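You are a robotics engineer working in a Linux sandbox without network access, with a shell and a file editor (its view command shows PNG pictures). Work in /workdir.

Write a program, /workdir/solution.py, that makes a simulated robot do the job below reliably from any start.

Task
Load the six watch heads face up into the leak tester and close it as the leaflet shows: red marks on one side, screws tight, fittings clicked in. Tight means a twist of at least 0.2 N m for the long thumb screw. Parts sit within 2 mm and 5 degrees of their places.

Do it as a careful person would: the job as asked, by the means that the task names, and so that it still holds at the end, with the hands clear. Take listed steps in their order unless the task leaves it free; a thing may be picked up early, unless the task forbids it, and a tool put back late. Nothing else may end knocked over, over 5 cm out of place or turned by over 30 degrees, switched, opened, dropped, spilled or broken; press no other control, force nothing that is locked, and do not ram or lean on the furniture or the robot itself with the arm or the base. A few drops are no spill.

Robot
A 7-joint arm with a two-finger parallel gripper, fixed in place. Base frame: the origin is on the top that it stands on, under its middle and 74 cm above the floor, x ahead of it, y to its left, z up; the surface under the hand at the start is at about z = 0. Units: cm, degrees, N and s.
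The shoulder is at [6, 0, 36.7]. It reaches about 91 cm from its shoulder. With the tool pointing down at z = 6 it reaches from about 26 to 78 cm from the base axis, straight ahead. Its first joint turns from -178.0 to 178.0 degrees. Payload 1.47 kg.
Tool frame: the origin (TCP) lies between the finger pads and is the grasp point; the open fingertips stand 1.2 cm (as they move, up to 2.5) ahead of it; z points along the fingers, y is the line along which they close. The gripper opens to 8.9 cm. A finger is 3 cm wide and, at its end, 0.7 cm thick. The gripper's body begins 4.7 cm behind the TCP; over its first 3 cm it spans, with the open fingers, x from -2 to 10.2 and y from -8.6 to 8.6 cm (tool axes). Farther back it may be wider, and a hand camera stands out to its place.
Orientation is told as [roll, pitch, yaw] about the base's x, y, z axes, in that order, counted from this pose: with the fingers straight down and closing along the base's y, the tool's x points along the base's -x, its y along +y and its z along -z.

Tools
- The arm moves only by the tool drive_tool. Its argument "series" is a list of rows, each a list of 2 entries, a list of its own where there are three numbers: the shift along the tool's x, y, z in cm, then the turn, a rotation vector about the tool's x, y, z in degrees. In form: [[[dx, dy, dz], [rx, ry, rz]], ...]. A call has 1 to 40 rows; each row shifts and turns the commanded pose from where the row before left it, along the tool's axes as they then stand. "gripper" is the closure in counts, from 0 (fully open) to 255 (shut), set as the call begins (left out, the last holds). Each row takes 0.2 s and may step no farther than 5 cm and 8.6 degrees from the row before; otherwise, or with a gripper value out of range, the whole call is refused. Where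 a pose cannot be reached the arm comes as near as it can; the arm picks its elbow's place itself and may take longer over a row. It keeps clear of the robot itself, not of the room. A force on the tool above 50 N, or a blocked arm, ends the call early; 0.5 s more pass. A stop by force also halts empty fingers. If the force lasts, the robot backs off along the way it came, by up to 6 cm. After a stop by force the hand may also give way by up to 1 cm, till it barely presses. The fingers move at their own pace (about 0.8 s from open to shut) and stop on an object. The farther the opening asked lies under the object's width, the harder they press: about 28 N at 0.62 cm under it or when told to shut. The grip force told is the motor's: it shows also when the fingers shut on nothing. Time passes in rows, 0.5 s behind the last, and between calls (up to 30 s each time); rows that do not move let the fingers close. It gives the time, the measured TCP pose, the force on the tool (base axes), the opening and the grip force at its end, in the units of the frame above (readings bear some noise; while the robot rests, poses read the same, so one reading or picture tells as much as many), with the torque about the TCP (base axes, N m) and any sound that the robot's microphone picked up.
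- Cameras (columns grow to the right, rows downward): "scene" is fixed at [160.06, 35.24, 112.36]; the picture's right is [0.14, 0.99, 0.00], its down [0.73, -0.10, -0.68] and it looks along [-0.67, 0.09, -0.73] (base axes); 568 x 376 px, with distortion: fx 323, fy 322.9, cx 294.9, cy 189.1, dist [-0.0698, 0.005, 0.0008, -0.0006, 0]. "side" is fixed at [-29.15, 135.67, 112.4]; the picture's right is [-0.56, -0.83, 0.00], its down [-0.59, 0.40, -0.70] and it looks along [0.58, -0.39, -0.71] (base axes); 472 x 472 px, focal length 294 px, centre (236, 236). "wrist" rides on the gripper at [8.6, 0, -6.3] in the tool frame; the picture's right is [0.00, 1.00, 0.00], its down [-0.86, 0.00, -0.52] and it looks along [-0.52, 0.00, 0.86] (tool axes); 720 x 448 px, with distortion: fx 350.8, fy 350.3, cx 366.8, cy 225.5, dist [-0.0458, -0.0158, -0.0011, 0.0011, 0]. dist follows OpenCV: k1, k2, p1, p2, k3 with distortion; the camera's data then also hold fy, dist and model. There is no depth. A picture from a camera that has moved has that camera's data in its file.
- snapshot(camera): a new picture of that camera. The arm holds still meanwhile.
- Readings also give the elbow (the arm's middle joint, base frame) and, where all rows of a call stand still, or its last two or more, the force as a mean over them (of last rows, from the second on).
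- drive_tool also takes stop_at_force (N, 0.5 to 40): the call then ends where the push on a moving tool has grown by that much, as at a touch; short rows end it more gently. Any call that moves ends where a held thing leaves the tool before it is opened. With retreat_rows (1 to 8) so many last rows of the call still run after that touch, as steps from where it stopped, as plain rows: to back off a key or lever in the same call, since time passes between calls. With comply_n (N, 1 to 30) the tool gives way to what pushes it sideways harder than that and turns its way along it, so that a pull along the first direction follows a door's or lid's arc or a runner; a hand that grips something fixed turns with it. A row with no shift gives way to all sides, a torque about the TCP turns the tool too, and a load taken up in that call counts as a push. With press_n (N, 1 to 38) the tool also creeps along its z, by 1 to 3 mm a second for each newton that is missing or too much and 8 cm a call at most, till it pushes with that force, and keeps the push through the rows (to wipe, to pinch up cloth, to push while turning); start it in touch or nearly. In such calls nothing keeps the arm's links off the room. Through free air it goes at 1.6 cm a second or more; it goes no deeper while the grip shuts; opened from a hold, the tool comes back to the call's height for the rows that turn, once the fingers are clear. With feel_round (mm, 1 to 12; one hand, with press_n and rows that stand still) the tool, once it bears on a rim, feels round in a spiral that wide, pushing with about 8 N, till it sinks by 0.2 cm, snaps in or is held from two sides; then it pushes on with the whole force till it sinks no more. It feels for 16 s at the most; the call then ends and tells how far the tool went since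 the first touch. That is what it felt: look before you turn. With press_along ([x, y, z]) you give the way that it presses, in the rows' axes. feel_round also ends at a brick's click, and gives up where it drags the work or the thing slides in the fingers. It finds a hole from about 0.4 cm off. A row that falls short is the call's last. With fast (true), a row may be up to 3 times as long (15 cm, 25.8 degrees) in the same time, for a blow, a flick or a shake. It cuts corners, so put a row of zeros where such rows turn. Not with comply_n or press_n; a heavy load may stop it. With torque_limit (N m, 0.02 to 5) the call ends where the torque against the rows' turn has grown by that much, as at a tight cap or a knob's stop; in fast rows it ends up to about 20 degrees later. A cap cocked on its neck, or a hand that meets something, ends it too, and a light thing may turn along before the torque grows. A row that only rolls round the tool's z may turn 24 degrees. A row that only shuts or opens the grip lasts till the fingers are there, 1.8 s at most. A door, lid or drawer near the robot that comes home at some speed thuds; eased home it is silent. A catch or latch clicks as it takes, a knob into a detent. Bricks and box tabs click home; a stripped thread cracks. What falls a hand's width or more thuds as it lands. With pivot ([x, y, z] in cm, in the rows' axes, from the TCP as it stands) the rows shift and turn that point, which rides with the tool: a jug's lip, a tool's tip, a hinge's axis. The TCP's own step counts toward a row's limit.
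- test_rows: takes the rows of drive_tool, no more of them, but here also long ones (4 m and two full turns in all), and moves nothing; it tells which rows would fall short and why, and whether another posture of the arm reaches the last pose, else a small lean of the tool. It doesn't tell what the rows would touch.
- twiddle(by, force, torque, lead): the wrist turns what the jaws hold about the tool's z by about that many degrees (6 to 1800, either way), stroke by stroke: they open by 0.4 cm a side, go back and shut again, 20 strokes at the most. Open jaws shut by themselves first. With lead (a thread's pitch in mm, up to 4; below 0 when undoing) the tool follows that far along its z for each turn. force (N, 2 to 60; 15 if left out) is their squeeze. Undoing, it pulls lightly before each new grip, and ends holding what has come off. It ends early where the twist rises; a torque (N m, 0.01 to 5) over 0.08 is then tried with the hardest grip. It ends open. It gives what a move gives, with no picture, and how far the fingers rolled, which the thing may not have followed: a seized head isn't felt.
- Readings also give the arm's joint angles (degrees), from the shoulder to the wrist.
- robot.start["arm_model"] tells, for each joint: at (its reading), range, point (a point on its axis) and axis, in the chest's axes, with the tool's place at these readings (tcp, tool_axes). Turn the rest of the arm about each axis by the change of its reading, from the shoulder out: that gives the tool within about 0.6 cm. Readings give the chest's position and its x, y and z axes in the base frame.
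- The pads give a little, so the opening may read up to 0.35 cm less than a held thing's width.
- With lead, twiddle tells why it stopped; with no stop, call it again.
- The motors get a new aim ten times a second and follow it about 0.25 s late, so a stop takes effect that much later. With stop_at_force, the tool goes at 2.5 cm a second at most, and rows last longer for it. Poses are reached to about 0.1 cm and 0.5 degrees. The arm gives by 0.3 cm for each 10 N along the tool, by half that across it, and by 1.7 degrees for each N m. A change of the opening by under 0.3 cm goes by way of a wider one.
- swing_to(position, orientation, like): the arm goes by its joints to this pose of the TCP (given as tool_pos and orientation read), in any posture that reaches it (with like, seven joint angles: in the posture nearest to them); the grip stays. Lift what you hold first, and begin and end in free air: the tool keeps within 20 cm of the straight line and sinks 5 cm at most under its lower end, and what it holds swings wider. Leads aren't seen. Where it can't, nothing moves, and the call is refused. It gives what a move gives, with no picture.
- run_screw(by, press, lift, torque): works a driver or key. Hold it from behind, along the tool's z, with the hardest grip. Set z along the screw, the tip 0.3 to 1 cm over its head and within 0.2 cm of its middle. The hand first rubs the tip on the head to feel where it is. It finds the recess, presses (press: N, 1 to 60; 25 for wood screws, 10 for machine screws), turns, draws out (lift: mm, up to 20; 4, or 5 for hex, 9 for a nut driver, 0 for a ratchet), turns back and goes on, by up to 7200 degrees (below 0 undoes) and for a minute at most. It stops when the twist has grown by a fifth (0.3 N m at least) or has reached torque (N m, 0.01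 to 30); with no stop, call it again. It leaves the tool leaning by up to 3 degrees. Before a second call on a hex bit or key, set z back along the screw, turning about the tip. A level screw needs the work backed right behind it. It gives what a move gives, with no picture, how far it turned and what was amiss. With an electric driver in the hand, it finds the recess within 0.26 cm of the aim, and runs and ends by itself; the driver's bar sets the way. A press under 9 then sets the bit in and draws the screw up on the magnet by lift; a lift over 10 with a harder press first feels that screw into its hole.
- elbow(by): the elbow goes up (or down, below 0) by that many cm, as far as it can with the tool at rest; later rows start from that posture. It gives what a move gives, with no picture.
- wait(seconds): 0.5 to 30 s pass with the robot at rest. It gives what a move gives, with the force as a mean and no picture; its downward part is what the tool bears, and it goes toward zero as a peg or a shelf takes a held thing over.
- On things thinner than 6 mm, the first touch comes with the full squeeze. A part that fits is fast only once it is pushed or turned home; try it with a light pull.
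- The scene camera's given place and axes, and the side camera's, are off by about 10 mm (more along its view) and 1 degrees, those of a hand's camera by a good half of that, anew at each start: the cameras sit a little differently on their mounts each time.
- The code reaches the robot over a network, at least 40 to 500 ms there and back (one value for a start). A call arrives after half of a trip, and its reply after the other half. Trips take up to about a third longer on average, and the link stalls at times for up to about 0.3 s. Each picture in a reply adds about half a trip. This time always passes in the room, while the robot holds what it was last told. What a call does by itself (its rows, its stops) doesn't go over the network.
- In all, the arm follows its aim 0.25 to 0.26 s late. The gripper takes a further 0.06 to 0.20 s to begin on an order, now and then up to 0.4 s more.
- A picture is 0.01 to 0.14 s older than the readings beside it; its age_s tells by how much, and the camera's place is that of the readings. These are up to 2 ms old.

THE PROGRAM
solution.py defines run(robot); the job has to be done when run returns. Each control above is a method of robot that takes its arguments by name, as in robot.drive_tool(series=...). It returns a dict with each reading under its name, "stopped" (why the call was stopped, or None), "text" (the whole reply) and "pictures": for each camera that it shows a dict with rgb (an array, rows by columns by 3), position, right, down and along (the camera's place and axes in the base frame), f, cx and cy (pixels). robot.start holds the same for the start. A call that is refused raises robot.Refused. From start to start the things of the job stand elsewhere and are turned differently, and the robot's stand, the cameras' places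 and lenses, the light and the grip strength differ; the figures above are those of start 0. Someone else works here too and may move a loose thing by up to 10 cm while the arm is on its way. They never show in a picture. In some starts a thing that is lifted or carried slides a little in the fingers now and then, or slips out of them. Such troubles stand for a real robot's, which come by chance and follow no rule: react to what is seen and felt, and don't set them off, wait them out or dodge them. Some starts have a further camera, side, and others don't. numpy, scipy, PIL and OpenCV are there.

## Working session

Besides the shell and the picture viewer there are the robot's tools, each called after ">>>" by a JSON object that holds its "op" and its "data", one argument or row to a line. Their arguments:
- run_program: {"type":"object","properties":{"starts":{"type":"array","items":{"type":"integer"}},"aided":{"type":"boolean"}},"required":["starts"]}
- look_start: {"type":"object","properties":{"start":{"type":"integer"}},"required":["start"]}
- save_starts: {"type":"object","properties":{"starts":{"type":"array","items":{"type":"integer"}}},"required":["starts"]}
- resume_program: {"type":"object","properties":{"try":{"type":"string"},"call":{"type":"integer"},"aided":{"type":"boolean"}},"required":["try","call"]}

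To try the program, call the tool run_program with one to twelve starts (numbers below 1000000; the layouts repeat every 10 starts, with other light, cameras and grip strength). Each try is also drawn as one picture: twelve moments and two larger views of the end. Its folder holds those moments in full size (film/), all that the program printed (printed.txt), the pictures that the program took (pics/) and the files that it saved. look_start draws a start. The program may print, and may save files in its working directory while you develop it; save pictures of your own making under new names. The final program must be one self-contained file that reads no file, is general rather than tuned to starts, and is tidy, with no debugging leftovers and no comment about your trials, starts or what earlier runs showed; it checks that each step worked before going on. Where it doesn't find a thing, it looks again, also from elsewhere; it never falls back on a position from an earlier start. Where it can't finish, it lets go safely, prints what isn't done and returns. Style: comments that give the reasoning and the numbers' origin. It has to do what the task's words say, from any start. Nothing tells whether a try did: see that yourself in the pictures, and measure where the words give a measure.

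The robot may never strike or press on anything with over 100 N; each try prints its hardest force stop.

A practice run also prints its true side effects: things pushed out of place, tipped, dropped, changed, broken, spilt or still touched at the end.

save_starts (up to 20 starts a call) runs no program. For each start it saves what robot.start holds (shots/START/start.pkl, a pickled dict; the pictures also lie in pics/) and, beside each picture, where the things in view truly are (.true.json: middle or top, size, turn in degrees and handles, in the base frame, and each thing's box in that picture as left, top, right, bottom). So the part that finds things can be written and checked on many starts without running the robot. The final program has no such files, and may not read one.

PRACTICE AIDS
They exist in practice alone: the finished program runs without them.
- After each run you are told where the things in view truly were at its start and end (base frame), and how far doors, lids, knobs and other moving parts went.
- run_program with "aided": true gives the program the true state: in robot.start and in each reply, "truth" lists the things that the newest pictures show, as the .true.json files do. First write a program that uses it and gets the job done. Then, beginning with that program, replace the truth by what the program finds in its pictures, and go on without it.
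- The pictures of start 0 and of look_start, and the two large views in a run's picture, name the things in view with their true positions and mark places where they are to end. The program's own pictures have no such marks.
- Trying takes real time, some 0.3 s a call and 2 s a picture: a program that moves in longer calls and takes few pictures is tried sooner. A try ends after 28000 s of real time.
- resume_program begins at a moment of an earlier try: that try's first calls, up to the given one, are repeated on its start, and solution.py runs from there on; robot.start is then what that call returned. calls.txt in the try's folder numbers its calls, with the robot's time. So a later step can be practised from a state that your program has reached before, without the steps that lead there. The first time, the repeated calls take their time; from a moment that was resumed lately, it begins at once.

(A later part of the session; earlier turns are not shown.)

```bash
cd /workdir && cat src/p6_job.py
```

```text
# ----------------------------------------------------------------------------------------
# Handling parts
# ----------------------------------------------------------------------------------------

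class Grip:
    """How a kind of part is held. width: between the pads. low: the fingers' lowest corner over
    the part's foot. play: how much wider the fingers open. draw: the lift that frees it from
    its holder. offset: the held wall's distance from the part's middle."""

    def __init__(self, width, low, play, draw, offset=0.0):
        self.width, self.low, self.play, self.draw, self.offset = width, low, play, draw, offset

    def tool(self, frame, yaw, pitch, side=1):
        """The tool's pose on a part. A pitched finger holds the part close to its low corner,
        so that little of its depth is lost."""
        edge = -np.clip(pitch / 12, -1, 1) * (self.low < 3)
        height = self.low + (FINGER_HALF - abs(edge)) * np.sin(np.radians(abs(pitch)))
        tool = frame @ hand_pose(UP * height, yaw, pitch)
        return tool @ pose([-edge, side * self.offset, -fingertip(self.width)])


GRIPS = {RACK: Grip(1.6, 0.68, 1.2, 1.5), HEAD: Grip(3.9, 0.33, 0.7, 1.5),
         TUBE: Grip(0.6, 3.5, 1.2, 1.5, offset=5.29), LID: Grip(3.2, 1.8, 1.2, 1.5),
         SCREW: Grip(2.55, 5.6, 1.2, 7.0), PUMP: Grip(2.36, 5.8, 1.2, 2.0),
         VALVE: Grip(1.75, 1.4, 1.2, 2.0), GAUGE: Grip(4.1, 1.6, 1.0, 2.0)}

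# Where to try a part that does not go in: twice on the spot, since the arm alone errs by
# 1 mm, then in rings about as far apart as the holes' play.
TRIES = [np.zeros(3)] * 2 + [on_circle(radius, angle) for radius, step in ((0.13, 90), (0.25, 45))
                             for angle in range(0, 360, step)]


class Handler(Bench):
    def crowding(self, tool, part):
        """A cost for having the open hand there; infinite if it touches or cannot get there."""
        grip = GRIPS[part.kind]
        if not (in_reach(tool) and in_reach(raised(tool, grip.draw + 1))):
            return np.inf
        room = gaps(carry(tool, hand_points(grip.width + grip.play)), self.solids(part))
        _, _, _, _, pitch, heading = polar(tool)
        if room.min() < 0.02:
            return np.inf
        return np.sum(np.clip(1 - room / 1.2, 0, 1) ** 2) + abs(pitch) / 2 + (heading / 90) ** 2

    def placing(self, part, in_hand, goal):
        """The best (cost, tool pose) that puts the part on the goal, or on a turn of it that
        looks the same."""
        tools = [goal @ upright((0, 0, 0), yaw) @ inverse(in_hand)
                 for yaw in range(0, 360, part.kind.period or 10)]
        return min(((self.crowding(tool, part), tool) for tool in tools), key=lambda pair: pair[0])

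    def plan(self, part, goal):
        """The grasp that is best for taking the part and for putting it on the goal."""
        grip, options = GRIPS[part.kind], []
        for pitch in (0, -5, 5, -10, 10, -15, 15, -20, 20, 25, 30, 35, 40):
            grasps = [grip.tool(part.frame, yaw, pitch, side) for yaw in range(0, 360, 10)
                      for side in ((1, -1) if grip.offset else (1,))]
            if part.kind is LID:                # its sockets stand on the boss's -x and +x
                grasps = [tool for tool in grasps if abs(tool[:3, 1] @ part.frame[:3, 0]) < 0.5]
            costs = [self.crowding(tool, part) for tool in grasps]
            for k in np.argsort(costs)[:12 if part.kind.period else 2]:
                if costs[k] < np.inf:
                    cost, _ = self.placing(part, inverse(grasps[k]) @ part.frame, goal)
                    options.append((costs[k] + cost, grasps[k]))
        cost, grasp = min(options, key=lambda pair: pair[0], default=(np.inf, None))
        if cost == np.inf:
            raise Trouble(f"there is no way to hold the {part.kind.name}")
        return grasp

    def hover(self, tool, height):
        """The pose over this one from which to look, leaning as needed to stay in reach."""
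        over = raised(tool, height)
        options = [over @ pose((0, 0, 0), turn((0, extra, 0))) for extra in (0, 5, -5, 10, -10)]
        return next(filter(in_reach, options), over)

    def spot(self, part, view, freedoms=None):
        """Brings a part's place up to date, if it shows near where it was. The wider search
        is for a tray that has been nudged."""
        for reaches in ((6, 3, 2), (16, 10, 6, 3, 2)):
            fit = Fit(part.kind.outline, part.frame, [view], freedoms or part.kind.freedoms,
                      reaches, self.blockers(part))
            note("spot", part.kind.name, fit, fit.frame[:3, 3] - part.frame[:3, 3])
            if fit.match > SURE and fit.count > 20:
                part.frame = fit.frame
                return True
        return False

    def reach_for(self, part, grasp):
        """Brings the open fingers round the part, where a last look shows it."""
        arm, grip = self.arm, GRIPS[part.kind]
        in_hand = inverse(grasp) @ part.frame
        self.travel(self.hover(grasp, 6))
        if not self.spot(part, self.look()):
            raise Lost(part, [part.frame[:3, 3]])
        grasp = part.frame @ inverse(in_hand)
        arm.fingers(grip.width + grip.play)
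        arm.move(raised(grasp, 2.5))
        if not arm.move(grasp, 0.4, stop_at_force=6) and arm.tool[2, 3] > grasp[2, 3] + 0.2:
            raise Lost(part, [part.frame[:3, 3]])

    def take(self, part, goal):
        arm, grip = self.arm, GRIPS[part.kind]
        grasp = self.plan(part, goal)
        side = (inverse(grasp) @ part.frame)[1, 3]
        self.reach_for(part, grasp)
        arm.fingers(0)
        if abs(arm.width - grip.width) > 0.4:
            raise Lost(part, [part.frame[:3, 3]])
        self.held, self.in_hand = part, inverse(arm.tool) @ part.frame
        self.in_hand[1, 3] = side               # the fingers centre it between them
        part.fitted = False
        arm.rise(grip.draw, pace=1.0)
        self.check_held()

    def check_held(self, way=()):
        """If the part has left the fingers, it fell somewhere along the way so far."""
        if self.arm.width > GRIPS[self.held.kind].width - 0.4:
            return
        here = self.arm.tool
        way = list(way) or [here]
        way = way[:np.argmin([apart(tool, here) for tool in way]) + 1]
        places = [carry(tool @ self.in_hand, (0, 0, 0)) * (1, 1, 0) for tool in way[::-4]]
        note("SLIP", self.held.kind.name, places)
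        raise Lost(self.held, places)

    def see_in_hand(self):
        """Measures how the held part has slid. The long parts look alike all along the line
        of sight, so for them only the slide under their weight and a tilt are fitted."""
        self.check_held()
        kind, view = self.held.kind, self.look()
        frame = view.tool @ self.in_hand
        along, across = view.tool[:3, 0], view.tool[:3, 1]
        lever = frame[:3, 3] - carry(view.tool, (0, 0, fingertip(view.width) - 1))
        freedoms = [slide(UP, 0.3), slide(across, 0.05)]
        if kind not in (SCREW, PUMP):
            freedoms += [slide(np.cross(across, UP), 0.2)]
        if kind in (SCREW, PUMP, RACK, LID, TUBE):
            freedoms += [swivel(across, 2, lever)]
        if kind in (RACK, LID, TUBE):
            freedoms += [swivel(along, 1, lever)] + kind.freedoms[2:]
        fits = [Fit(kind.bare, raised(frame, -drop), [view], freedoms, (5, 3, 2))
                for drop in (0, 0.3, 0.6, 0.9)]
        fit = max(fits, key=lambda fit: fit.match)
        note("held", fit, np.array([np.cross(across, UP), across, UP]) @ (fit.frame[:3, 3] - frame[:3, 3]), turn_vector(view.tool[:3, :3].T @ fit.frame[:3, :3] @ frame[:3, :3].T @ view.tool[:3, :3]))
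        if fit.match > 0.45:
            self.in_hand = inverse(view.tool) @ fit.frame
        return view

    def held_frame(self):
        return self.arm.tool @ self.in_hand

    def over(self, goal):
        """How high the held part stands over the goal."""
        return self.held_frame()[2, 3] - goal[2, 3]

    def steer(self, frame):
        self.arm.steer(frame @ inverse(self.in_hand))
        self.check_held()

    def sink(self, goal, enough):
        """Lowers the held part until it bears, and tells how high over the goal it stands.
        A stop on a chamfer eases the hand sideways, so it goes on while it gains."""
        height = np.inf
        while True:
            last, height = height, self.over(goal)
            note("sink", self.held_frame()[:3, 3] - goal[:3, 3])
            if height < enough or last - height < 0.08:
                return height
            self.arm.rise(-height - 0.4, pace=0.1, stop_at_force=4)
            self.check_held()

    def bring(self, goal, entry):
        """Carries the held part to over the goal and gives the turn of the goal it is to take."""
        _, tool = self.placing(self.held, self.in_hand, goal)
        goal = tool @ self.in_hand
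        self.travel(raised(tool, entry + 1.5))
        view = self.see_in_hand()
        holder = next((p for p in self.parts if p.kind is LID and p.fitted), self.base)
        fit = Fit(holder.kind.outline, holder.frame, [view], LEVEL + SPIN, blockers=self.blockers(holder) + self.held.solids(self.held_frame()))
        note("holder", holder.kind.name, fit, fit.frame[:3, 3] - holder.frame[:3, 3])
        return goal

    def enter(self, goal, entry):
        """Gets the held part onto the goal, whose hole or peg begins `entry` cm over it."""
        for count, offset in enumerate(TRIES):
            enough = min(entry / 2 + 0.01 * count, 0.25)
            self.steer(shifted(goal, offset + UP * (entry + 0.35)))
            if self.sink(goal, enough) < enough:
                return
            self.see_in_hand()
            if self.over(goal) < enough:
                return
            self.arm.rise(entry + 0.35 - self.over(goal), pace=0.5)
        raise Trouble(f"the {self.held.kind.name} does not go in")

    def back_off(self):
        """Draws the open fingers up off a part, and looks at it."""
        arm = self.arm
        arm.rise(2.5, pace=1.0)
        arm.move(self.hover(arm.aim, 4), gripper=0, rest=1)
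        return self.look()

    def let_go(self, frame):
        """Opens a little, draws back, and checks that the part stands where it was put."""
        part, grip = self.held, GRIPS[self.held.kind]
        self.arm.fingers(grip.width + grip.play)
        part.frame, part.fitted, self.held = frame, True, None
        view = self.back_off()
        self.spot(self.base, view)
        if not self.spot(part, view, part.kind.freedoms + [slide(UP, 0.1)]) or apart(part.frame, frame) > 0.3:
            raise Lost(part, [frame[:3, 3]])
        part.frame[2, 3] = frame[2, 3]          # the touch tells the height better
        self.spot(part, view)
```

```bash
cd /workdir && cat src/p7_job.py src/devtail.py; cat lg.sh sm.sh; cat dev.py
```

```text
# ----------------------------------------------------------------------------------------
# The job
# ----------------------------------------------------------------------------------------

CLOSED = FLOOR + TUBE_HEIGHT - LID_UNDER        # the height of the lid's foot on the tube
SCREW_START, SCREW_SEAT = 2.3, 1.7              # the tip's height, before and after turning
TIGHT = 0.3                                     # N m: the 0.2 asked for, and half as much again


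class Job(Handler):
    def install(self, kind, goal, insert):
        """Takes the nearest loose part of a kind and has `insert` put it on the goal. One that
        slips, or that someone has moved, is looked for and taken again."""
        part = min((p for p in self.parts if p.kind is kind and not p.fitted),
                   key=lambda p: apart(p.frame, goal))
        for _ in range(5):
            try:
                self.take(part, goal)
                insert(goal)
                return part
            except Lost as lost:
                print("LOST", kind.name, self.arm.robot.n, "slip" if self.held else "")
                self.held = None
                self.parts.remove(part)
                self.arm.fingers(GRIPS[kind].width + GRIPS[kind].play)
                self.back_off()
                part = self.hunt(kind, lost.places)
        raise Trouble(f"the {kind.name} keeps getting away")

    def stack(self, kind, place, entry):
        def insert(goal):
            goal = self.bring(goal, entry)
            self.enter(goal, entry)
            self.let_go(goal)

        self.install(kind, self.base.frame @ pose(place), insert)

    def lid(self):
        return next(part for part in self.parts if part.kind is LID)

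    def drop_screw(self, corner):
        def insert(hole):
            hole = self.bring(hole, 1.2)
            self.enter(hole, 1.2)
            bush = pose(carry(self.base.frame, (*corner, SCREW_START)), hole[:3, :3])
            self.steer(raised(bush, 0.45))
            self.let_go(bush)

        screw = self.install(SCREW, self.lid().frame @ pose((*corner, LID_TOP - 1.2)), insert)
        screw.corner = corner
        self.spot(self.lid(), self.look())

    def turn_screw(self, corner, degrees):
        """Turns a screw in by so many degrees at most; tells whether it came tight."""
        arm = self.arm
        screw = next(p for p in self.parts if getattr(p, "corner", None) == corner)
        screw.frame = upright(screw.frame[:3, 3])
        grasp = GRIPS[SCREW].tool(raised(screw.frame, 0.4), azimuth(screw.frame[:3, 3]) + 180, 0)
        self.reach_for(screw, grasp)
        rolled, tight = 0, False
        while rolled < degrees - 6 and not tight:
            arm.call("twiddle", by=min(degrees - rolled, 1800), lead=1.0, torque=TIGHT)
            rolled += arm.reply["fingers rolled"]
            tight = "torque asked" in (arm.reply["stopped"] or "")
            if arm.reply["stopped"] and not tight:
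                raise Trouble("a screw does not turn: " + arm.reply["stopped"])
        arm.rise(3, pace=1.0)
        arm.unwind()
        arm.swing(raised(grasp, 6))
        screw.frame = raised(screw.frame, -rolled / 3600)
        self.spot(screw, self.look(), HEIGHT)
        note("TURNED", corner, rolled, tight, screw.frame[2, 3])

    def click_in(self, kind, x, foot, depth):
        arm = self.arm

        def insert(goal):
            goal = self.bring(goal, depth)
            for offset in TRIES[:6]:
                arm.sounds.clear()
                self.steer(shifted(goal, offset + UP * (depth + 0.35)))
                height = self.sink(goal, 0.3)
                if "snap" not in arm.sounds:
                    feel = {"feel_round": 3} if height > 0.3 else {}
                    arm.follow([], rest=10, press_n=18, press_along=(-arm.tool[2, :3]).tolist(), **feel)
                    arm.aim = arm.tool
                    arm.rise(0.03 * arm.force[2], pace=0.1)
                    arm.aim = arm.tool
                note("pressed", self.held_frame()[:3, 3] - goal[:3, 3], arm.sounds)
                fast = not arm.rise(0.6, pace=0.1, stop_at_force=4)
                note("pulled", self.held_frame()[:3, 3] - goal[:3, 3], fast)
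                if "snap" in arm.sounds:
                    return self.let_go(goal)
                arm.rise(1, pace=0.2)
                self.see_in_hand()
            raise Trouble(f"the {kind.name} does not click in")

        self.spot(self.lid(), self.look())
        self.install(kind, self.lid().frame @ pose((x, 0, foot)), insert)

    def steps(self):
        steps = [(self.find_base,), (self.survey,)]
        for level in (FLOOR, FLOOR + RACK_STEP):
            steps.append((self.stack, RACK, UP * level, 0.7))
            steps += [(self.stack, HEAD, pocket + UP * level, 0.3) for pocket in POCKETS]
        steps.append((self.stack, TUBE, UP * FLOOR, 4.0))
        steps.append((self.stack, LID, UP * CLOSED, 0.6))
        steps += [(self.drop_screw, corner) for corner in CORNERS]
        if not NOTURN: steps += [(self.turn_screw, CORNERS[k], by) for k, by in ((0, 1900), (1, 3600), (0, 1800), (2, 3600), (3, 3600), (1, 360), (0, 360), (2, 360))]
        steps += [(self.click_in, PUMP, 4, 1.85, 0.75), (self.click_in, VALVE, -4, 1.85, 0.75), (self.click_in, GAUGE, 0, 2.3, 0.9)]
        return steps


# ---- dev ----
import pickle, base64, traceback, time
np.set_printoptions(suppress=True, precision=2, linewidth=200)
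BYNAME = {k.name: k for k in (BASE, RACK, HEAD, TUBE, LID, SCREW, PUMP, VALVE, GAUGE)}
def note(*a):
    def f(x):
        if isinstance(x, Fit): return f'<{x.frame[:3,3]} y{yaw_of(x.frame):.1f} l{lean_of(x.frame):.1f} m{x.match:.2f} n{x.count}>'
        if isinstance(x, float): return f'{x:.2f}'
        return str(x)
    LOG.append('# ' + ' '.join(map(f, a)))
LOG = []; SEEN = {}
class Proxy:
    def __init__(s, r, n=0): s.r = r; s.start = r.start; s.Refused = r.Refused; s.n = n; s.w = r.start.get('grip_width'); s.last = r.start
    def __getattr__(s, name):
        def call(**k):
            rep = getattr(s.r, name)(**k); s.n += 1
            kk = {a: (len(b) if a == 'series' else b) for a, b in k.items() if a not in ('press_along', 'position', 'orientation', 'like')}
            if name == 'snapshot':
                pickle.dump(dict(pic=rep['pictures'][k['camera']], w=s.w), open(f's{s.n:04d}.pkl', 'wb'))
                LOG.append(f'{s.n} snap')
                tr = rep.get('truth') or []
                for t in (tr['things'] if isinstance(tr, dict) else tr):
                    c = np.r_[t['centre'], (t.get('tilt') or 0) / 10]; old = SEEN.setdefault(t['name'], [])
                    if not any(np.linalg.norm(c - o) < 0.15 for o in old) and t.get('tilt') is not None and 'plug' not in t['name']:
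                        old.append(c)
                        if s.n > 30 or len(old) > 1 and ('base' in t['name'] or 'board' in t['name']): LOG.append(f"#T {t['name']} {t['centre']} yaw {t.get('yaw')} tilt {t.get('tilt')} z {t.get('foot_top_z')}")
            elif 'tool_pos' in rep:
                s.w = rep['grip_width']; s.last = rep
                extra = [l for l in rep['text'].split('\n') if not l.startswith(('time', 'tool_pos', 'orientation', 'ft_force', 'wrist_torque', 'grip_width', 'finger_force', 'joint angles', 'elbow', 'chest', 'mean force', 'joints allow'))]
                LOG.append(f"{s.n} {name[:5]} {kk} t{rep['time']:.0f} p{rep['tool_pos']} o{rep['orientation']} F{rep['ft_force']} T{rep['wrist_torque']} w{rep['grip_width']} q{[round(x) for x in rep['joint angles']]} {' | '.join(extra)}".replace("'", '').replace(', ', ',').replace('series: ', 'n').replace('stop_at_force: ', 'sf').replace('gripper: ', 'g').replace('the force on the tool changed by as much as was asked; the commanded pose now lies on the rows line,as far along as the tool got', 'SF').replace('out of reach,approached as far as the arm can', 'OOR'))
            else: LOG.append(f"{s.n} {name} {rep['text']}")
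            return rep
        return call
def dump(job, k):
    def plain(v):
        if isinstance(v, Part): return ('PART', id(v), {**v.__dict__, 'kind': v.kind.name})
        if isinstance(v, list): return [plain(x) for x in v]
        return v
    st = {a: plain(v) for a, v in job.__dict__.items() if a != 'arm'}
    pickle.dump(dict(st=st, aim=job.arm.aim, k=k, n=job.arm.robot.n, last={a: b for a, b in job.arm.robot.last.items() if a not in ('pictures', 'truth')}), open(f'state{k:02d}.pkl', 'wb'))
def restore(job, S):
    seen = {}
    def live(v):
        if isinstance(v, tuple) and v and isinstance(v[0], str) and v[0] == 'PART':
            if v[1] not in seen:
                p = Part.__new__(Part); p.__dict__.update(v[2]); p.kind = BYNAME[v[2]['kind']]; seen[v[1]] = p
            return seen[v[1]]
        if isinstance(v, list): return [live(x) for x in v]
        return v
    for a, v in S['st'].items(): setattr(job, a, live(v))
    if 'unknown' not in S['st']: job.unknown = TRAY
    job.arm.aim = S['aim']
def run(robot):
    S = pickle.loads(base64.b64decode(STATE)) if STATE else None
    if S: robot.start.update({a: b for a, b in S['last'].items() if a not in robot.start})
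    job = Job(Proxy(robot, S['n'] if S else 0))
    if S: restore(job, S)
    try:
        steps = job.steps()
        for k in range(S['k'] if S else 0, min(len(steps), STOP)):
            dump(job, k)
            note('=== STEP', k, steps[k][0].__name__, getattr(steps[k][1], 'name', '') if len(steps[k]) > 1 else '', 'call', job.arm.robot.n)
            steps[k][0](*steps[k][1:])
            if k == 1: note('mount', job.mount[:3, 3], turn_vector(job.mount[:3, :3]), 'base', job.base.frame[:3, 3], yaw_of(job.base.frame), [(p.kind.name[-5:], p.frame[:2, 3].round(1).tolist()) for p in job.parts])
        dump(job, min(len(steps), STOP))
        experiment(job)
    except Exception:
        LOG.append(traceback.format_exc()); print(LOG[max(i for i, l in enumerate(LOG) if 'STEP' in l or i == 0)], traceback.format_exc()[-160:])
        try:
            job.look(); job.arm.rise(12, rest=1); job.look()
        except Exception: pass
    finally:
        open('log.txt', 'w').write('\n'.join(LOG) + '\n')
def experiment(job): pass
# lg.sh [run] : compact log
d=$(ls -d /workdir/runs/${1:-}* | tail -1); echo $d
sed -e 's/ T\[[^]]*\]//' -e 's/ q\[[^]]*\]//' -e 's/ t[0-9]* p/ p/' -e 's/the force on the tool changed by as much as was asked; the commanded pose now lies on the rows line,as far along as the tool got/SF/' $d/log.txt
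# summary of a batch
for d in /workdir/runs/$1*; do echo "== $(basename $d) $(grep -c UNTWIST $d/log.txt) untwists; last: $(grep STEP $d/log.txt | tail -1)"; sh /workdir/lg.sh $(basename $d) | grep -E 'SLIP|closer|leant|passed its limit|blocked|drive.*OOR|thud|crack|Trouble|Error' | sed -e 's/array(//g' | cut -c1-190; done
import pickle,glob,time
exec(''.join(open(f).read() for f in sorted(glob.glob('/workdir/src/p[0-9]*.py'))))
def note(*a): pass
np.set_printoptions(suppress=True,precision=3,linewidth=160)
def loadviews(d,mount=None):
    mount=np.eye(4) if mount is None else mount
    S=[pickle.load(open(f,'rb')) for f in sorted(glob.glob(d+'/s[0-9]*.pkl'))]
    return [View(s['pic'],s['w'],mount) for s in S]
def show(f): return f'{f.frame[:3,3]} yaw {yaw_of(f.frame):.2f} lean {lean_of(f.frame):.2f} match {f.match:.2f} n {f.count}'
def overlay(view,items,sc=2,crop=None,blockers=()):
    im=cv2.resize(view.rgb[:,:,::-1].astype(np.uint8),None,fx=sc,fy=sc,interpolation=cv2.INTER_CUBIC)
    allq=[]
    for o,fr in items:
        rows=o.seen_from(carry(inverse(fr),view.camera[:3,3])); q=view.project(carry(fr,rows[:,:3])); allq.append(q[q[:,0]>-999])
        for p in ((q+.5)*sc-.5): cv2.circle(im,(int(round(p[0])),int(round(p[1]))),1,(255,0,255),-1)
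        pts,seen,ac,n=view.edges(o,fr,2,blockers)
        for p in ((seen+.5)*sc-.5): cv2.circle(im,(int(round(p[0])),int(round(p[1]))),1,(0,255,0),-1)
    if crop:
        c=(np.vstack(allq).mean(0)*sc).astype(int); c=np.clip(c,crop//2,np.array(im.shape[1::-1])-crop//2)
        im=im[c[1]-crop//2:c[1]+crop//2,c[0]-crop//2:c[0]+crop//2]
    return im
def grid(ims,cols,out='/workdir/v/m.png'):
    ims=list(ims)
    while len(ims)%cols: ims.append(ims[0]*0)
    cv2.imwrite(out,np.vstack([np.hstack(ims[i:i+cols]) for i in range(0,len(ims),cols)]))
def rundir(n): return glob.glob('/workdir/runs/%03d_*'%n)[0]
def state(n,k=None):
    return pickle.load(open(sorted(glob.glob(rundir(n)+'/state%s.pkl'%('*' if k is None else '%02d'%k)))[-1],'rb'))
def rv(n,i,mount=None):
    s=pickle.load(open(f'{rundir(n)}/s{i:04d}.pkl','rb')); return View(s['pic'],s['w'],state(n)['st']['mount'] if mount is None else mount)
def zoom(view,items,sc=4,size=360,gain=1.0,centre=None):
    v=View(view.lens,view.width,view.mount)
    c=view.project(np.array([items[0][1][:3,3]+UP*1 if centre is None else centre]))[0]
    M=np.array([[sc,0,size/2-sc*c[0]],[0,sc,size/2-sc*c[1]]])
    im=cv2.warpAffine((255*(view.rgb[:,:,::-1]/255)**(1/gain)).astype(np.uint8),M,(size,size),flags=cv2.INTER_CUBIC)
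    for o,fr in items:
        rows=o.seen_from(carry(inverse(fr),view.camera[:3,3])); q=view.project(carry(fr,rows[:,:3]))
        for p in (q-c)*sc+size/2:
            if abs(p).max()<5000: cv2.circle(im,(int(round(p[0])),int(round(p[1]))),1,(255,0,255),-1)
        pts,seen,ac,n=view.edges(o,fr,2,())
        for p in (seen-c)*sc+size/2: cv2.circle(im,(int(round(p[0])),int(round(p[1]))),1,(0,255,0),-1)
    return im
import re
def rd(name): return sorted(glob.glob('/workdir/runs/%s*'%name))[-1]
def st_of(d,k=None): return pickle.load(open(sorted(glob.glob(d+'/state%s.pkl'%('*' if k is None else '%02d'%k)))[-1],'rb'))
def view_of(d,i,mount=None):
    s=pickle.load(open(f'{d}/s{i:04d}.pkl','rb')); return View(s['pic'],s['w'],st_of(d)['st']['mount'] if mount is None else mount)
def helds(d):
    """(kind, view, frame before the fit, call) for each first in-hand look"""
    kinds={k.name:k for k in KINDS}; out=[]; first=False
    for l in open(d+'/log.txt'):
        l=l.strip()
        if re.fullmatch(r'\d+ snap',l): last=int(l.split()[0])
        m=re.match(r'# spot (.*) <',l)
        if m and m.group(1) in kinds: kind=kinds[m.group(1)]; first=True
        m=re.match(r'# held <\[([^]]*)\] y(\S+) .*> \[([^]]*)\]',l)
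        if m and first:
            first=False; v=view_of(d,last); p=np.array(m.group(1).split(),float); dd=np.array(m.group(3).split(),float)
            ac=v.tool[:3,1]; p=p-dd@np.array([np.cross(ac,UP),ac,UP])
            out.append((kind,v,upright(p,float(m.group(2))),last))
    return out
```

```bash
cd /workdir && sh lg.sh 018_start27 | cut -c1-220; ls runs/018_start27 runs/018_start27/film
```

```text
/workdir/runs/018_start27
# === STEP 0 find_base  call 0
1 drive {n2,g0} p[21.75,42.44,35.88] o[0.1,0.0,0.0] F[0.4,-0.3,0.3] w8.87 
2 swing {} p[21.39,41.21,36.01] o[-0.1,25.0,-110.6] F[1.0,-0.5,-0.5] w8.87 
3 snap
4 swing {} p[6.37,43.95,35.97] o[0.3,24.9,-90.7] F[0.0,0.6,-0.3] w8.87 
5 snap
6 swing {} p[34.62,33.44,35.99] o[-0.1,24.7,-130.6] F[-0.1,-0.6,-0.7] w8.87 
7 snap
8 drive {n13} p[44.23,5.47,16.84] o[0.1,20.0,-110.3] F[0.3,0.7,0.8] w8.87 
9 elbow {by: 20} p[44.24,5.48,16.85] o[0.1,20.0,-110.3] F[-0.5,0.1,0.4] w8.87 OOR: row 1
10 snap
11 drive {n12} p[41.79,9.26,15.38] o[-0.1,-0.1,-45.4] F[-0.3,0.3,-0.6] w8.87 
12 elbow {by: 20} p[41.8,9.25,15.38] o[-0.1,-0.1,-45.5] F[0.5,0.0,-0.3] w8.87 OOR: row 1
13 snap
14 drive {n19} p[47.25,6.91,13.69] o[0.0,-0.1,-170.4] F[-0.5,-0.2,0.0] w8.87 
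15 elbow {by: 20} p[47.24,6.92,13.69] o[0.0,-0.1,-170.4] F[0.0,0.4,0.3] w8.87 OOR: row 1
16 snap
17 drive {n19} p[42.91,3.04,15.41] o[0.2,-0.1,64.7] F[0.2,0.1,0.5] w8.87 
18 elbow {by: 20} p[42.91,3.05,15.41] o[0.2,-0.1,64.7] F[0.0,0.2,0.4] w8.87 OOR: row 1
19 snap
20 drive {n12} p[44.81,5.99,14.05] o[0.0,9.8,129.8] F[0.3,0.5,-0.1] w8.87 
21 elbow {by: 20} p[44.81,5.98,14.05] o[0.0,9.8,129.7] F[-0.6,-0.4,-0.3] w8.87 OOR: row 1
22 snap
Traceback (most recent call last):
  File "solution.py", line 1295, in run
    steps[k][0](*steps[k][1:])
    ~~~~~~~~~~~^^^^^^^^^^^^^^^
  File "solution.py", line 844, in find_base
    arm.swing(from_polar([first + offset, 44, HIGH, 0, 25, 0]))
    ~~~~~~~~~^^^^^^^^^^^^^^^^^^^^^^^^^^^^^^^^^^^^^^^^^^^^^^^^^^
  File "solution.py", line 686, in swing
    self.call("swing_to", position=goal[:3, 3].tolist(),
    ~~~~~~~~~^^^^^^^^^^^^^^^^^^^^^^^^^^^^^^^^^^^^^^^^^^^
  File "solution.py", line 647, in call
    self._read(getattr(self.robot, name)(**arguments))
               ~~~~~~~~~~~~~~~~~~~~~~~~~^^^^^^^^^^^^^
  File "solution.py", line 1248, in call
    rep = getattr(s.r, name)(**k); s.n += 1
Refused: it found no way there; nothing moved

23 snap
24 drive {n5} p[45.0,5.96,26.06] o[0.0,9.8,129.7] F[-0.2,0.3,0.4] w8.87 
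25 snap
runs/018_start27:
calls.txt
film
film.png
log.txt
pics
printed.txt
s0003.pkl
s0005.pkl
s0007.pkl
s0010.pkl
s0013.pkl
s0016.pkl
s0019.pkl
s0022.pkl
s0023.pkl
s0025.pkl
solution.py
state00.pkl

runs/018_start27/film:
00_0s.png
01_6s.png
02_6s.png
03_11s.png
04_11s.png
05_21s.png
06_21s.png
07_26s.png
08_26s.png
09_32s.png
10_32s.png
11_34s.png
```

```bash
cd /workdir && sh lg.sh 018_start22 | sed -n '/STEP 6/,$p' | cut -c1-200 | head -150
```

```text
# === STEP 6 stack watch rack call 133
134 drive {n13} p[0.74,-46.73,9.44] o[-0.2,0.3,111.4] F[0.0,0.7,0.3] w8.89 
135 elbow {by: 20} p[0.76,-46.74,9.45] o[-0.2,0.3,111.4] F[-0.6,0.3,0.7] w8.89 OOR: row 1
136 snap
# spot watch rack <[  0.65 -46.59   0.6 ] y1.0 l0.0 m0.96 n201> [-0.02 -0.02  0.  ]
137 drive {n1,g173} p[0.77,-46.75,9.44] o[-0.2,0.4,111.4] F[0.1,0.4,-0.2] w2.86 
138 drive {n1} p[0.65,-46.85,6.15] o[-0.2,0.3,111.3] F[0.2,-0.1,-0.1] w2.86 
139 drive {n7,sf6} p[0.72,-46.88,3.67] o[-0.3,0.4,111.4] F[-0.6,0.5,2.9] w2.87 
140 drive {n1,g255} p[0.72,-46.83,3.72] o[-0.2,0.4,111.4] F[-1.1,0.0,3.8] w1.54 
141 drive {n2} p[0.69,-46.82,5.02] o[-0.3,0.3,111.4] F[0.6,0.3,0.1] w1.54 
142 drive {n13} p[34.07,-36.15,8.36] o[-0.4,0.4,111.0] F[0.6,0.1,-0.4] w1.54 
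143 snap
#T round watch rack [34.0, -35.9, 6.5] yaw -1.0 tilt 0 z [5.3, 7.7]
# held <[ 33.94 -35.9    5.35] y-0.4 l0.0 m0.87 n122> [0.12 0.03 0.1 ] [-0.32  0.06  0.59]
# holder tester base <[ 33.95 -36.03   0.  ] y-0.5 l0.0 m0.99 n145> [-0.04  0.02  0.  ]
144 drive {n3} p[34.21,-36.44,7.02] o[-0.8,0.6,111.0] F[0.3,-0.1,-1.3] w1.54 
145 drive {n1} p[34.19,-36.39,6.95] o[-0.8,0.6,111.0] F[-0.3,0.6,-0.2] w1.54 
# sink [ 0.08 -0.01  0.93]
146 drive {n14,sf4} p[34.18,-36.39,6.45] o[-0.8,0.6,111.0] F[-0.5,0.9,0.5] w1.54 stopped in row 9: SF
# sink [ 0.07 -0.01  0.43]
147 drive {n9,sf4} p[34.1,-36.38,6.43] o[-0.8,0.6,110.9] F[-0.6,1.1,0.0] w1.54 stopped in row 3: SF
# sink [-0.01  0.    0.41]
148 snap
#T round watch rack [34.0, -36.1, 4.5] yaw 0.0 tilt 1 z [3.3, 5.8]
# held <[ 34.01 -36.15   3.38] y-0.1 l0.0 m0.94 n122> [ 0.  0. -0.] [0.14 0.09 0.03]
149 drive {n2} p[34.17,-36.44,7.14] o[-0.8,0.6,110.9] F[-0.1,0.1,0.0] w1.54 
150 drive {n1} p[34.17,-36.43,7.11] o[-0.8,0.6,111.0] F[-0.2,-0.8,-0.6] w1.54 
# sink [ 0.06 -0.04  1.08]
151 drive {n15,sf4} p[34.18,-36.37,6.42] o[-0.8,0.6,111.0] F[-0.4,-0.5,0.5] w1.54 stopped in row 10: SF
# sink [0.07 0.02 0.39]
152 drive {n8,sf4} p[34.18,-36.37,6.42] o[-0.8,0.6,111.0] F[0.1,1.0,-0.1] w1.54 stopped in row 3: SF
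# sink [0.07 0.02 0.39]
153 snap
# held <[ 34.12 -36.17   3.36] y0.0 l0.0 m0.93 n122> [ 0. -0. -0.] [-0.04 -0.03 -0.1 ]
154 drive {n2} p[34.19,-36.45,7.03] o[-0.8,0.5,111.5] F[0.2,0.2,-0.3] w1.54 
155 drive {n1} p[34.3,-36.46,7.01] o[-0.7,0.5,111.5] F[0.1,0.2,-0.2] w1.54 
156 drive {n1} p[34.27,-36.36,7.08] o[-0.7,0.5,111.5] F[0.1,0.4,-0.9] w1.54 
# sink [0.15 0.03 1.05]
157 drive {n15,sf4} p[34.32,-36.45,6.55] o[-0.7,0.4,111.0] F[0.6,0.5,0.5] w1.54 stopped in row 9: SF
# sink [ 0.2  -0.06  0.52]
158 drive {n10,sf4} p[34.28,-36.42,6.5] o[-0.7,0.4,111.0] F[-1.1,0.2,-0.7] w1.54 stopped in row 4: SF
# sink [ 0.16 -0.03  0.47]
159 snap
# held <[ 34.21 -36.18   3.43] y0.1 l0.0 m0.95 n123> [ 0.  0. -0.] [ 0.02  0.08 -0.05]
160 drive {n2} p[34.33,-36.44,7.09] o[-0.7,0.5,111.0] F[0.5,0.8,-0.5] w1.54 
161 drive {n1} p[34.15,-36.24,7.1] o[-0.7,0.4,111.0] F[-0.9,0.1,0.7] w1.54 
# sink [0.03 0.15 1.07]
162 drive {n15,sf4} p[34.17,-36.35,6.12] o[-0.7,0.4,111.0] F[-1.3,0.5,0.0] w1.54 stopped in row 12: SF
# sink [0.05 0.04 0.09]
163 drive {n1,g173} p[34.28,-36.38,6.09] o[-0.7,0.4,111.0] F[-0.1,1.0,0.1] w2.83 
164 drive {n3} p[34.14,-36.26,8.59] o[-0.7,0.5,111.1] F[-0.3,0.4,-0.1] w2.83 
165 drive {n3,g0} p[34.15,-36.32,12.65] o[-0.7,0.3,111.0] F[-0.9,0.5,0.2] w8.88 
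166 snap
#T round watch rack [34.1, -36.1, 4.2] yaw 0.0 tilt 0 z [3.0, 5.4]
# spot tester base <[ 33.95 -36.03   0.  ] y0.0 l0.0 m0.98 n230> [-0.04  0.01  0.  ]
# spot watch rack <[ 34.05 -36.1    3.03] y-0.1 l0.0 m0.95 n198> [ 0.06 -0.06  0.03]
# spot watch rack <[ 34.05 -36.09   3.  ] y-0.1 l0.0 m0.95 n197> [-0.    0.01  0.  ]
# === STEP 7 stack watch head call 166
167 drive {n11} p[59.56,-51.39,10.05] o[-0.1,10.2,140.1] F[-0.8,-0.7,0.5] w8.88 
168 snap
# spot watch head <[ 59.23 -51.14   1.05] y-0.0 l0.0 m1.00 n142> [ 0.01 -0.04  0.  ]
169 drive {n1,g123} p[59.55,-51.39,10.05] o[-0.1,10.3,140.1] F[0.3,-0.1,0.1] w4.55 
170 drive {n1} p[59.82,-51.67,7.09] o[-0.1,10.7,140.1] F[-0.4,0.1,1.3] w4.55 
171 drive {n7,sf6} p[59.71,-51.4,4.22] o[-0.1,10.3,140.1] F[0.2,0.7,1.0] w4.55 
172 drive {n1,g255} p[59.67,-51.39,4.15] o[-0.1,10.3,140.1] F[0.4,0.9,0.3] w3.89 
173 drive {n2} p[59.65,-51.3,5.44] o[-0.1,10.2,140.1] F[-0.3,0.2,0.0] w3.89 
174 drive {n12} p[34.12,-33.86,8.26] o[-0.2,10.4,100.2] F[-0.2,0.0,-0.3] w3.89 
175 elbow {by: 20} p[34.13,-33.86,8.27] o[-0.2,10.4,100.2] F[-0.4,-0.6,-0.9] w3.89 OOR: row 1
176 snap
#T sealed watch head [34.0, -33.4, 5.6] yaw 51.0 tilt 0 z [5.1, 6.2]
# held <[ 34.01 -33.35   5.12] y-39.9 l0.0 m0.99 n132> [ 0.15  0.01 -0.04] [-0.  0. -0.]
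# holder tester base <[ 33.95 -36.03   0.  ] y-0.0 l0.0 m1.00 n202> [0. 0. 0.]
177 drive {n3} p[34.12,-33.88,7.12] o[-0.2,10.3,100.2] F[-0.1,1.5,-0.4] w3.89 
178 drive {n1} p[34.03,-33.87,7.04] o[-0.2,10.4,100.2] F[-0.1,1.4,-0.1] w3.89 
179 drive {n1} p[34.03,-33.77,7.01] o[-0.2,10.5,100.2] F[-0.2,0.2,-1.0] w3.89 
# sink [-0.03  0.02  0.56]
180 drive {n10,sf4} p[34.16,-33.68,6.33] o[-0.2,10.4,100.2] F[0.3,0.4,0.1] w3.84 stopped in row 10: SF
# sink [ 0.1   0.11 -0.12]
181 drive {n1,g123} p[34.16,-33.68,6.33] o[-0.2,10.4,100.2] F[-0.3,0.4,-0.6] w4.61 
182 drive {n3} p[34.11,-33.65,8.95] o[-0.3,10.5,100.2] F[0.3,0.9,0.2] w4.61 
183 drive {n3,g0} p[34.01,-33.76,12.9] o[-0.3,10.5,100.2] F[-0.8,-1.1,-0.1] w8.87 
184 snap
#T round watch rack [34.1, -35.9, 4.3] yaw 0.0 tilt 7 z [2.5, 6.1]
#T sealed watch head [34.1, -33.2, 3.6] yaw 50.0 tilt 7 z [2.7, 4.4]
# spot tester base <[ 33.96 -36.02   0.  ] y0.1 l0.0 m1.00 n272> [0.01 0.02 0.  ]
# spot watch head <[ 34.06 -33.15   3.07] y-40.0 l0.0 m0.78 n120> [ 0.12  0.01 -0.23]
# spot watch head <[ 34.07 -33.23   3.3 ] y-40.0 l0.0 m0.63 n132> [ 0.01 -0.08  0.  ]
# === STEP 8 stack watch head call 184
185 drive {n13} p[67.39,-44.43,10.42] o[0.0,15.0,130.0] F[0.0,-0.5,-0.2] w8.87 
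186 snap
# spot watch head <[ 67.01 -44.49   1.05] y-0.0 l0.0 m1.00 n142> [ 0.   -0.07  0.  ]
187 drive {n1,g123} p[67.38,-44.43,10.37] o[0.0,15.0,130.3] F[1.2,0.2,-0.3] w4.59 
188 drive {n1} p[67.64,-44.71,7.3] o[-0.1,15.4,130.3] F[-0.1,-0.8,2.3] w4.59 
189 drive {n9,sf6} p[66.91,-44.67,3.53] o[-0.2,15.1,129.7] F[-0.2,0.7,-0.3] w4.59 
190 drive {n1,g255} p[66.95,-44.71,3.58] o[0.1,14.8,129.8] F[0.4,-1.1,2.5] w3.9 
191 drive {n2} p[66.87,-44.75,5.0] o[0.1,14.7,129.8] F[-0.8,0.4,-0.4] w3.9 
192 drive {n14} p[31.13,-37.58,7.13] o[0.0,14.8,129.8] F[-1.6,0.3,2.9] w3.9 
193 snap
#T sealed watch head [34.1, -33.2, 3.8] yaw 51.0 tilt 0 z [3.3, 4.3]
#T sealed watch head [31.1, -37.5, 5.1] yaw -177.0 tilt 0 z [4.5, 5.6]
# held <[ 31.04 -37.53   4.54] y0.1 l0.0 m0.98 n123> [ 0.06  0.01 -0.06] [ 0. -0.  0.]
# holder tester base <[ 33.95 -36.03   0.  ] y0.1 l0.0 m1.00 n161> [-0.01 -0.02  0.  ]
194 drive {n3} p[31.14,-37.63,7.06] o[-0.8,14.9,129.9] F[-8.1,6.9,25.2] w3.9 
195 drive {n1} p[31.17,-37.64,7.08] o[-0.6,14.7,129.8] F[-13.3,6.5,25.7] w3.9 
196 drive {n1} p[31.19,-37.64,7.08] o[-0.6,14.5,129.7] F[-19.0,8.7,28.9] w3.9 
197 drive {n1} p[31.22,-37.65,7.09] o[-0.6,14.4,129.7] F[-19.7,9.1,29.9] w3.9 
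# sink [-0.38 -0.03  1.2 ]
198 drive {n17,sf4} p[31.27,-37.72,7.17] o[-0.7,14.6,129.6] F[-0.7,0.9,2.7] w3.9 stopped in row 3: SF
# sink [-0.32 -0.1   1.28]
199 snap
#T sealed watch head [31.2, -37.6, 5.1] yaw -177.0 tilt 1 z [4.6, 5.7]
# held <[ 31.19 -37.63   4.57] y0.1 l0.6 m0.97 n124> [ 0.01  0.   -0.01] [-0. -0.  0.]
200 drive {n2} p[31.24,-37.76,7.12] o[-1.1,14.7,129.7] F[-4.6,3.1,12.7] w3.9 
201 drive {n1} p[31.23,-37.78,7.13] o[-0.6,14.7,129.6] F[-3.5,4.3,13.2] w3.9 
202 drive {n1} p[31.25,-37.77,7.13] o[-0.5,14.7,129.5] F[-6.8,3.1,16.4] w3.9 
203 drive {n1} p[31.26,-37.76,7.14] o[-0.3,14.7,129.4] F[-10.3,1.4,17.0] w3.9 
204 drive {n1} p[31.28,-37.76,7.15] o[-0.1,14.6,129.2] F[-12.1,0.9,17.6] w3.9 
# sink [-0.34 -0.15  1.25]
205 drive {n17,sf4} p[31.28,-37.73,7.17] o[-0.3,14.7,129.3] F[-0.6,0.9,2.0] w3.9 stopped in row 4: SF
# sink [-0.33 -0.12  1.27]
206 snap
# held <[ 31.2  -37.72   4.6 ] y-0.4 l0.0 m0.99 n123> [-0.01  0.    0.01] [-0. -0.  0.]
207 drive {n2} p[31.28,-37.75,7.13] o[-0.8,14.8,129.3] F[-4.3,5.1,14.4] w3.9 
208 drive {n1} p[31.28,-37.78,7.14] o[-0.3,15.2,129.7] F[-5.3,5.3,17.6] w3.9 
209 drive {n1} p[31.3,-37.78,7.14] o[-0.1,15.1,129.6] F[-8.7,4.3,19.0] w3.9 
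210 drive {n1} p[31.31,-37.8,7.16] o[0.0,14.9,129.4] F[-12.7,3.4,19.7] w3.9 
211 drive {n1} p[31.35,-37.79,7.18] o[0.2,14.9,129.2] F[-16.5,2.3,19.0] w3.9 
# sink [-0.27 -0.21  1.29]
212 drive {n17,sf4} p[31.36,-37.82,7.23] o[0.0,15.0,129.2] F[-1.2,-0.1,3.2] w3.9 stopped in row 3: SF
# sink [-0.25 -0.23  1.34]
213 snap
#T sealed watch head [31.3, -37.8, 5.2] yaw -177.0 tilt 0 z [4.6, 5.7]
# held <[ 31.29 -37.8    4.62] y-0.6 l0.0 m0.98 n124> [ 0.01 -0.   -0.02] [-0. -0.  0.]
214 drive {n2} p[31.36,-37.85,7.19] o[-0.5,15.0,129.3] F[-5.8,5.4,17.6] w3.9 
215 drive {n2} p[31.39,-37.85,7.19] o[-0.2,15.0,129.4] F[-10.5,5.6,28.4] w3.9 
216 drive {n1} p[31.4,-37.82,7.2] o[0.1,15.2,129.3] F[-12.3,1.3,28.1] w3.9 
217 drive {n1} p[31.4,-37.81,7.2] o[0.2,15.3,129.1] F[-15.0,0.0,30.3] w3.9 
218 drive {n1} p[31.4,-37.78,7.21] o[0.4,15.5,128.9] F[-16.6,-4.1,27.3] w3.9 
# sink [-0.21 -0.21  1.3 ]
219 drive {n18,sf4} p[31.39,-37.79,7.27] o[0.2,15.6,128.8] F[-1.5,0.8,4.1] w3.9 stopped in row 4: SF
# sink [-0.21 -0.22  1.36]
220 snap
# held <[ 31.3  -37.79   4.66] y-1.0 l0.0 m0.99 n124> [-0.    0.01  0.01] [ 0. -0.  0.]
221 drive {n2} p[31.39,-37.82,7.23] o[-0.3,15.6,128.9] F[-5.7,6.0,18.7] w3.9 
222 drive {n2} p[31.43,-37.88,7.19] o[-0.2,15.2,130.0] F[-8.6,7.5,31.7] w3.9 
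223 drive {n1} p[31.43,-37.87,7.19] o[0.0,15.4,129.9] F[-11.1,4.9,31.5] w3.9 
224 drive {n1} p[31.43,-37.85,7.2] o[0.2,15.6,129.8] F[-12.1,2.8,32.2] w3.9 
225 drive {n1} p[31.43,-37.83,7.21] o[0.4,15.8,129.7] F[-11.2,0.4,31.0] w3.9 
# sink [-0.18 -0.28  1.31]
226 drive {n18,sf4} p[31.43,-37.84,7.27] o[0.2,15.8,129.6] F[-2.6,1.1,4.5] w3.9 stopped in row 4: SF
```

```bash
cd /workdir && cat sv.py; python3 sv.py 018_start27 3 0.7 - 3 5 7 10 13 16 19 22
```

```text
import sys,pickle,cv2,numpy as np,glob
# sv.py run cols scale crop(l,t,r,b or -) numbers...
d=glob.glob('/workdir/runs/%03d_*'%int(sys.argv[1]))[0]; cols=int(sys.argv[2]); sc=float(sys.argv[3]); crop=sys.argv[4]
ims=[]
for n in sys.argv[5:]:
    im=pickle.load(open(f'{d}/s{int(n):04d}.pkl','rb'))['pic']['rgb'][:,:,::-1]
    if crop!='-':
        l,t,r,b=map(int,crop.split(',')); im=im[t:b,l:r]
    im=cv2.resize(im,None,fx=sc,fy=sc,interpolation=cv2.INTER_CUBIC if sc>1 else cv2.INTER_AREA).copy()
    cv2.putText(im,n,(4,16),0,.55,(0,255,255),2); ims.append(im)
while len(ims)%cols: ims.append(ims[0]*0)
cv2.imwrite('/workdir/v/m.png',np.vstack([np.hstack(ims[i:i+cols]) for i in range(0,len(ims),cols)]))Traceback (most recent call last):
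  File "/workdir/sv.py", line 3, in <module>
    d=glob.glob('/workdir/runs/%03d_*'%int(sys.argv[1]))[0]; cols=int(sys.argv[2]); sc=float(sys.argv[3]); crop=sys.argv[4]
                                       ~~~^^^^^^^^^^^^^
ValueError: invalid literal for int() with base 10: '018_start27'
```

View /workdir/v/m.png

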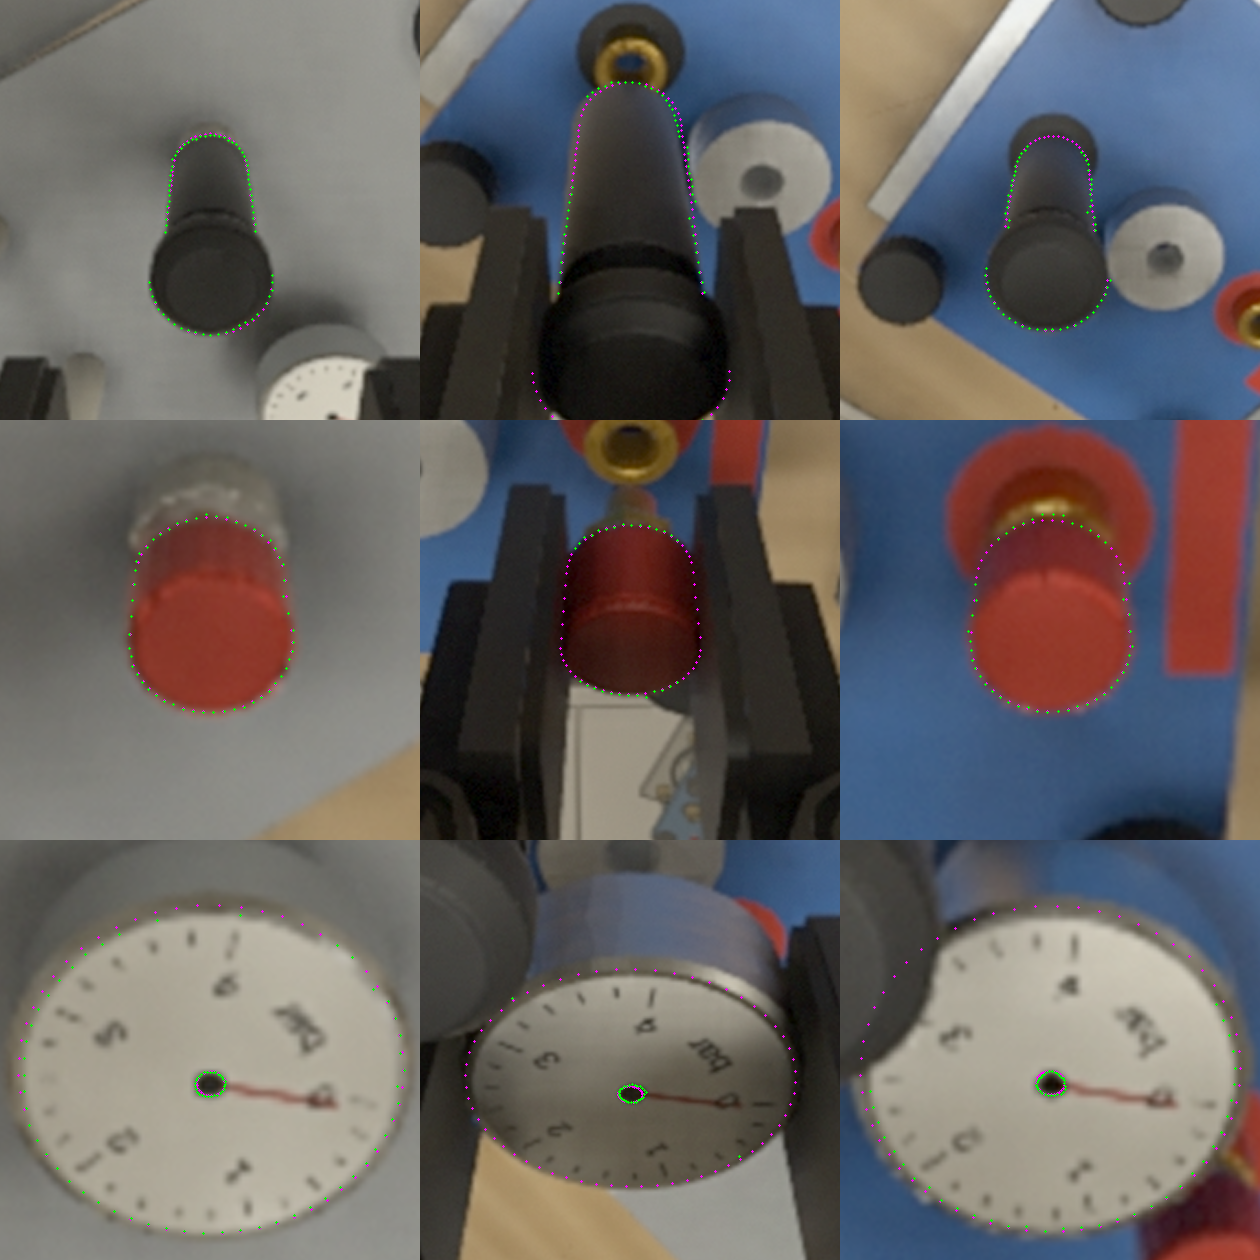

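```bash
cd /workdir && sed -i "s|^d=glob.glob('/workdir/runs/%03d_\*'%int(sys.argv\[1\]))\[0\];|d=sorted(glob.glob('/workdir/runs/%s*'%sys.argv[1]))[-1];|" sv.py && python3 sv.py 018_start27 3 0.7 - 3 5 7 10 13 16 19 22
```

```text
(no output)
```

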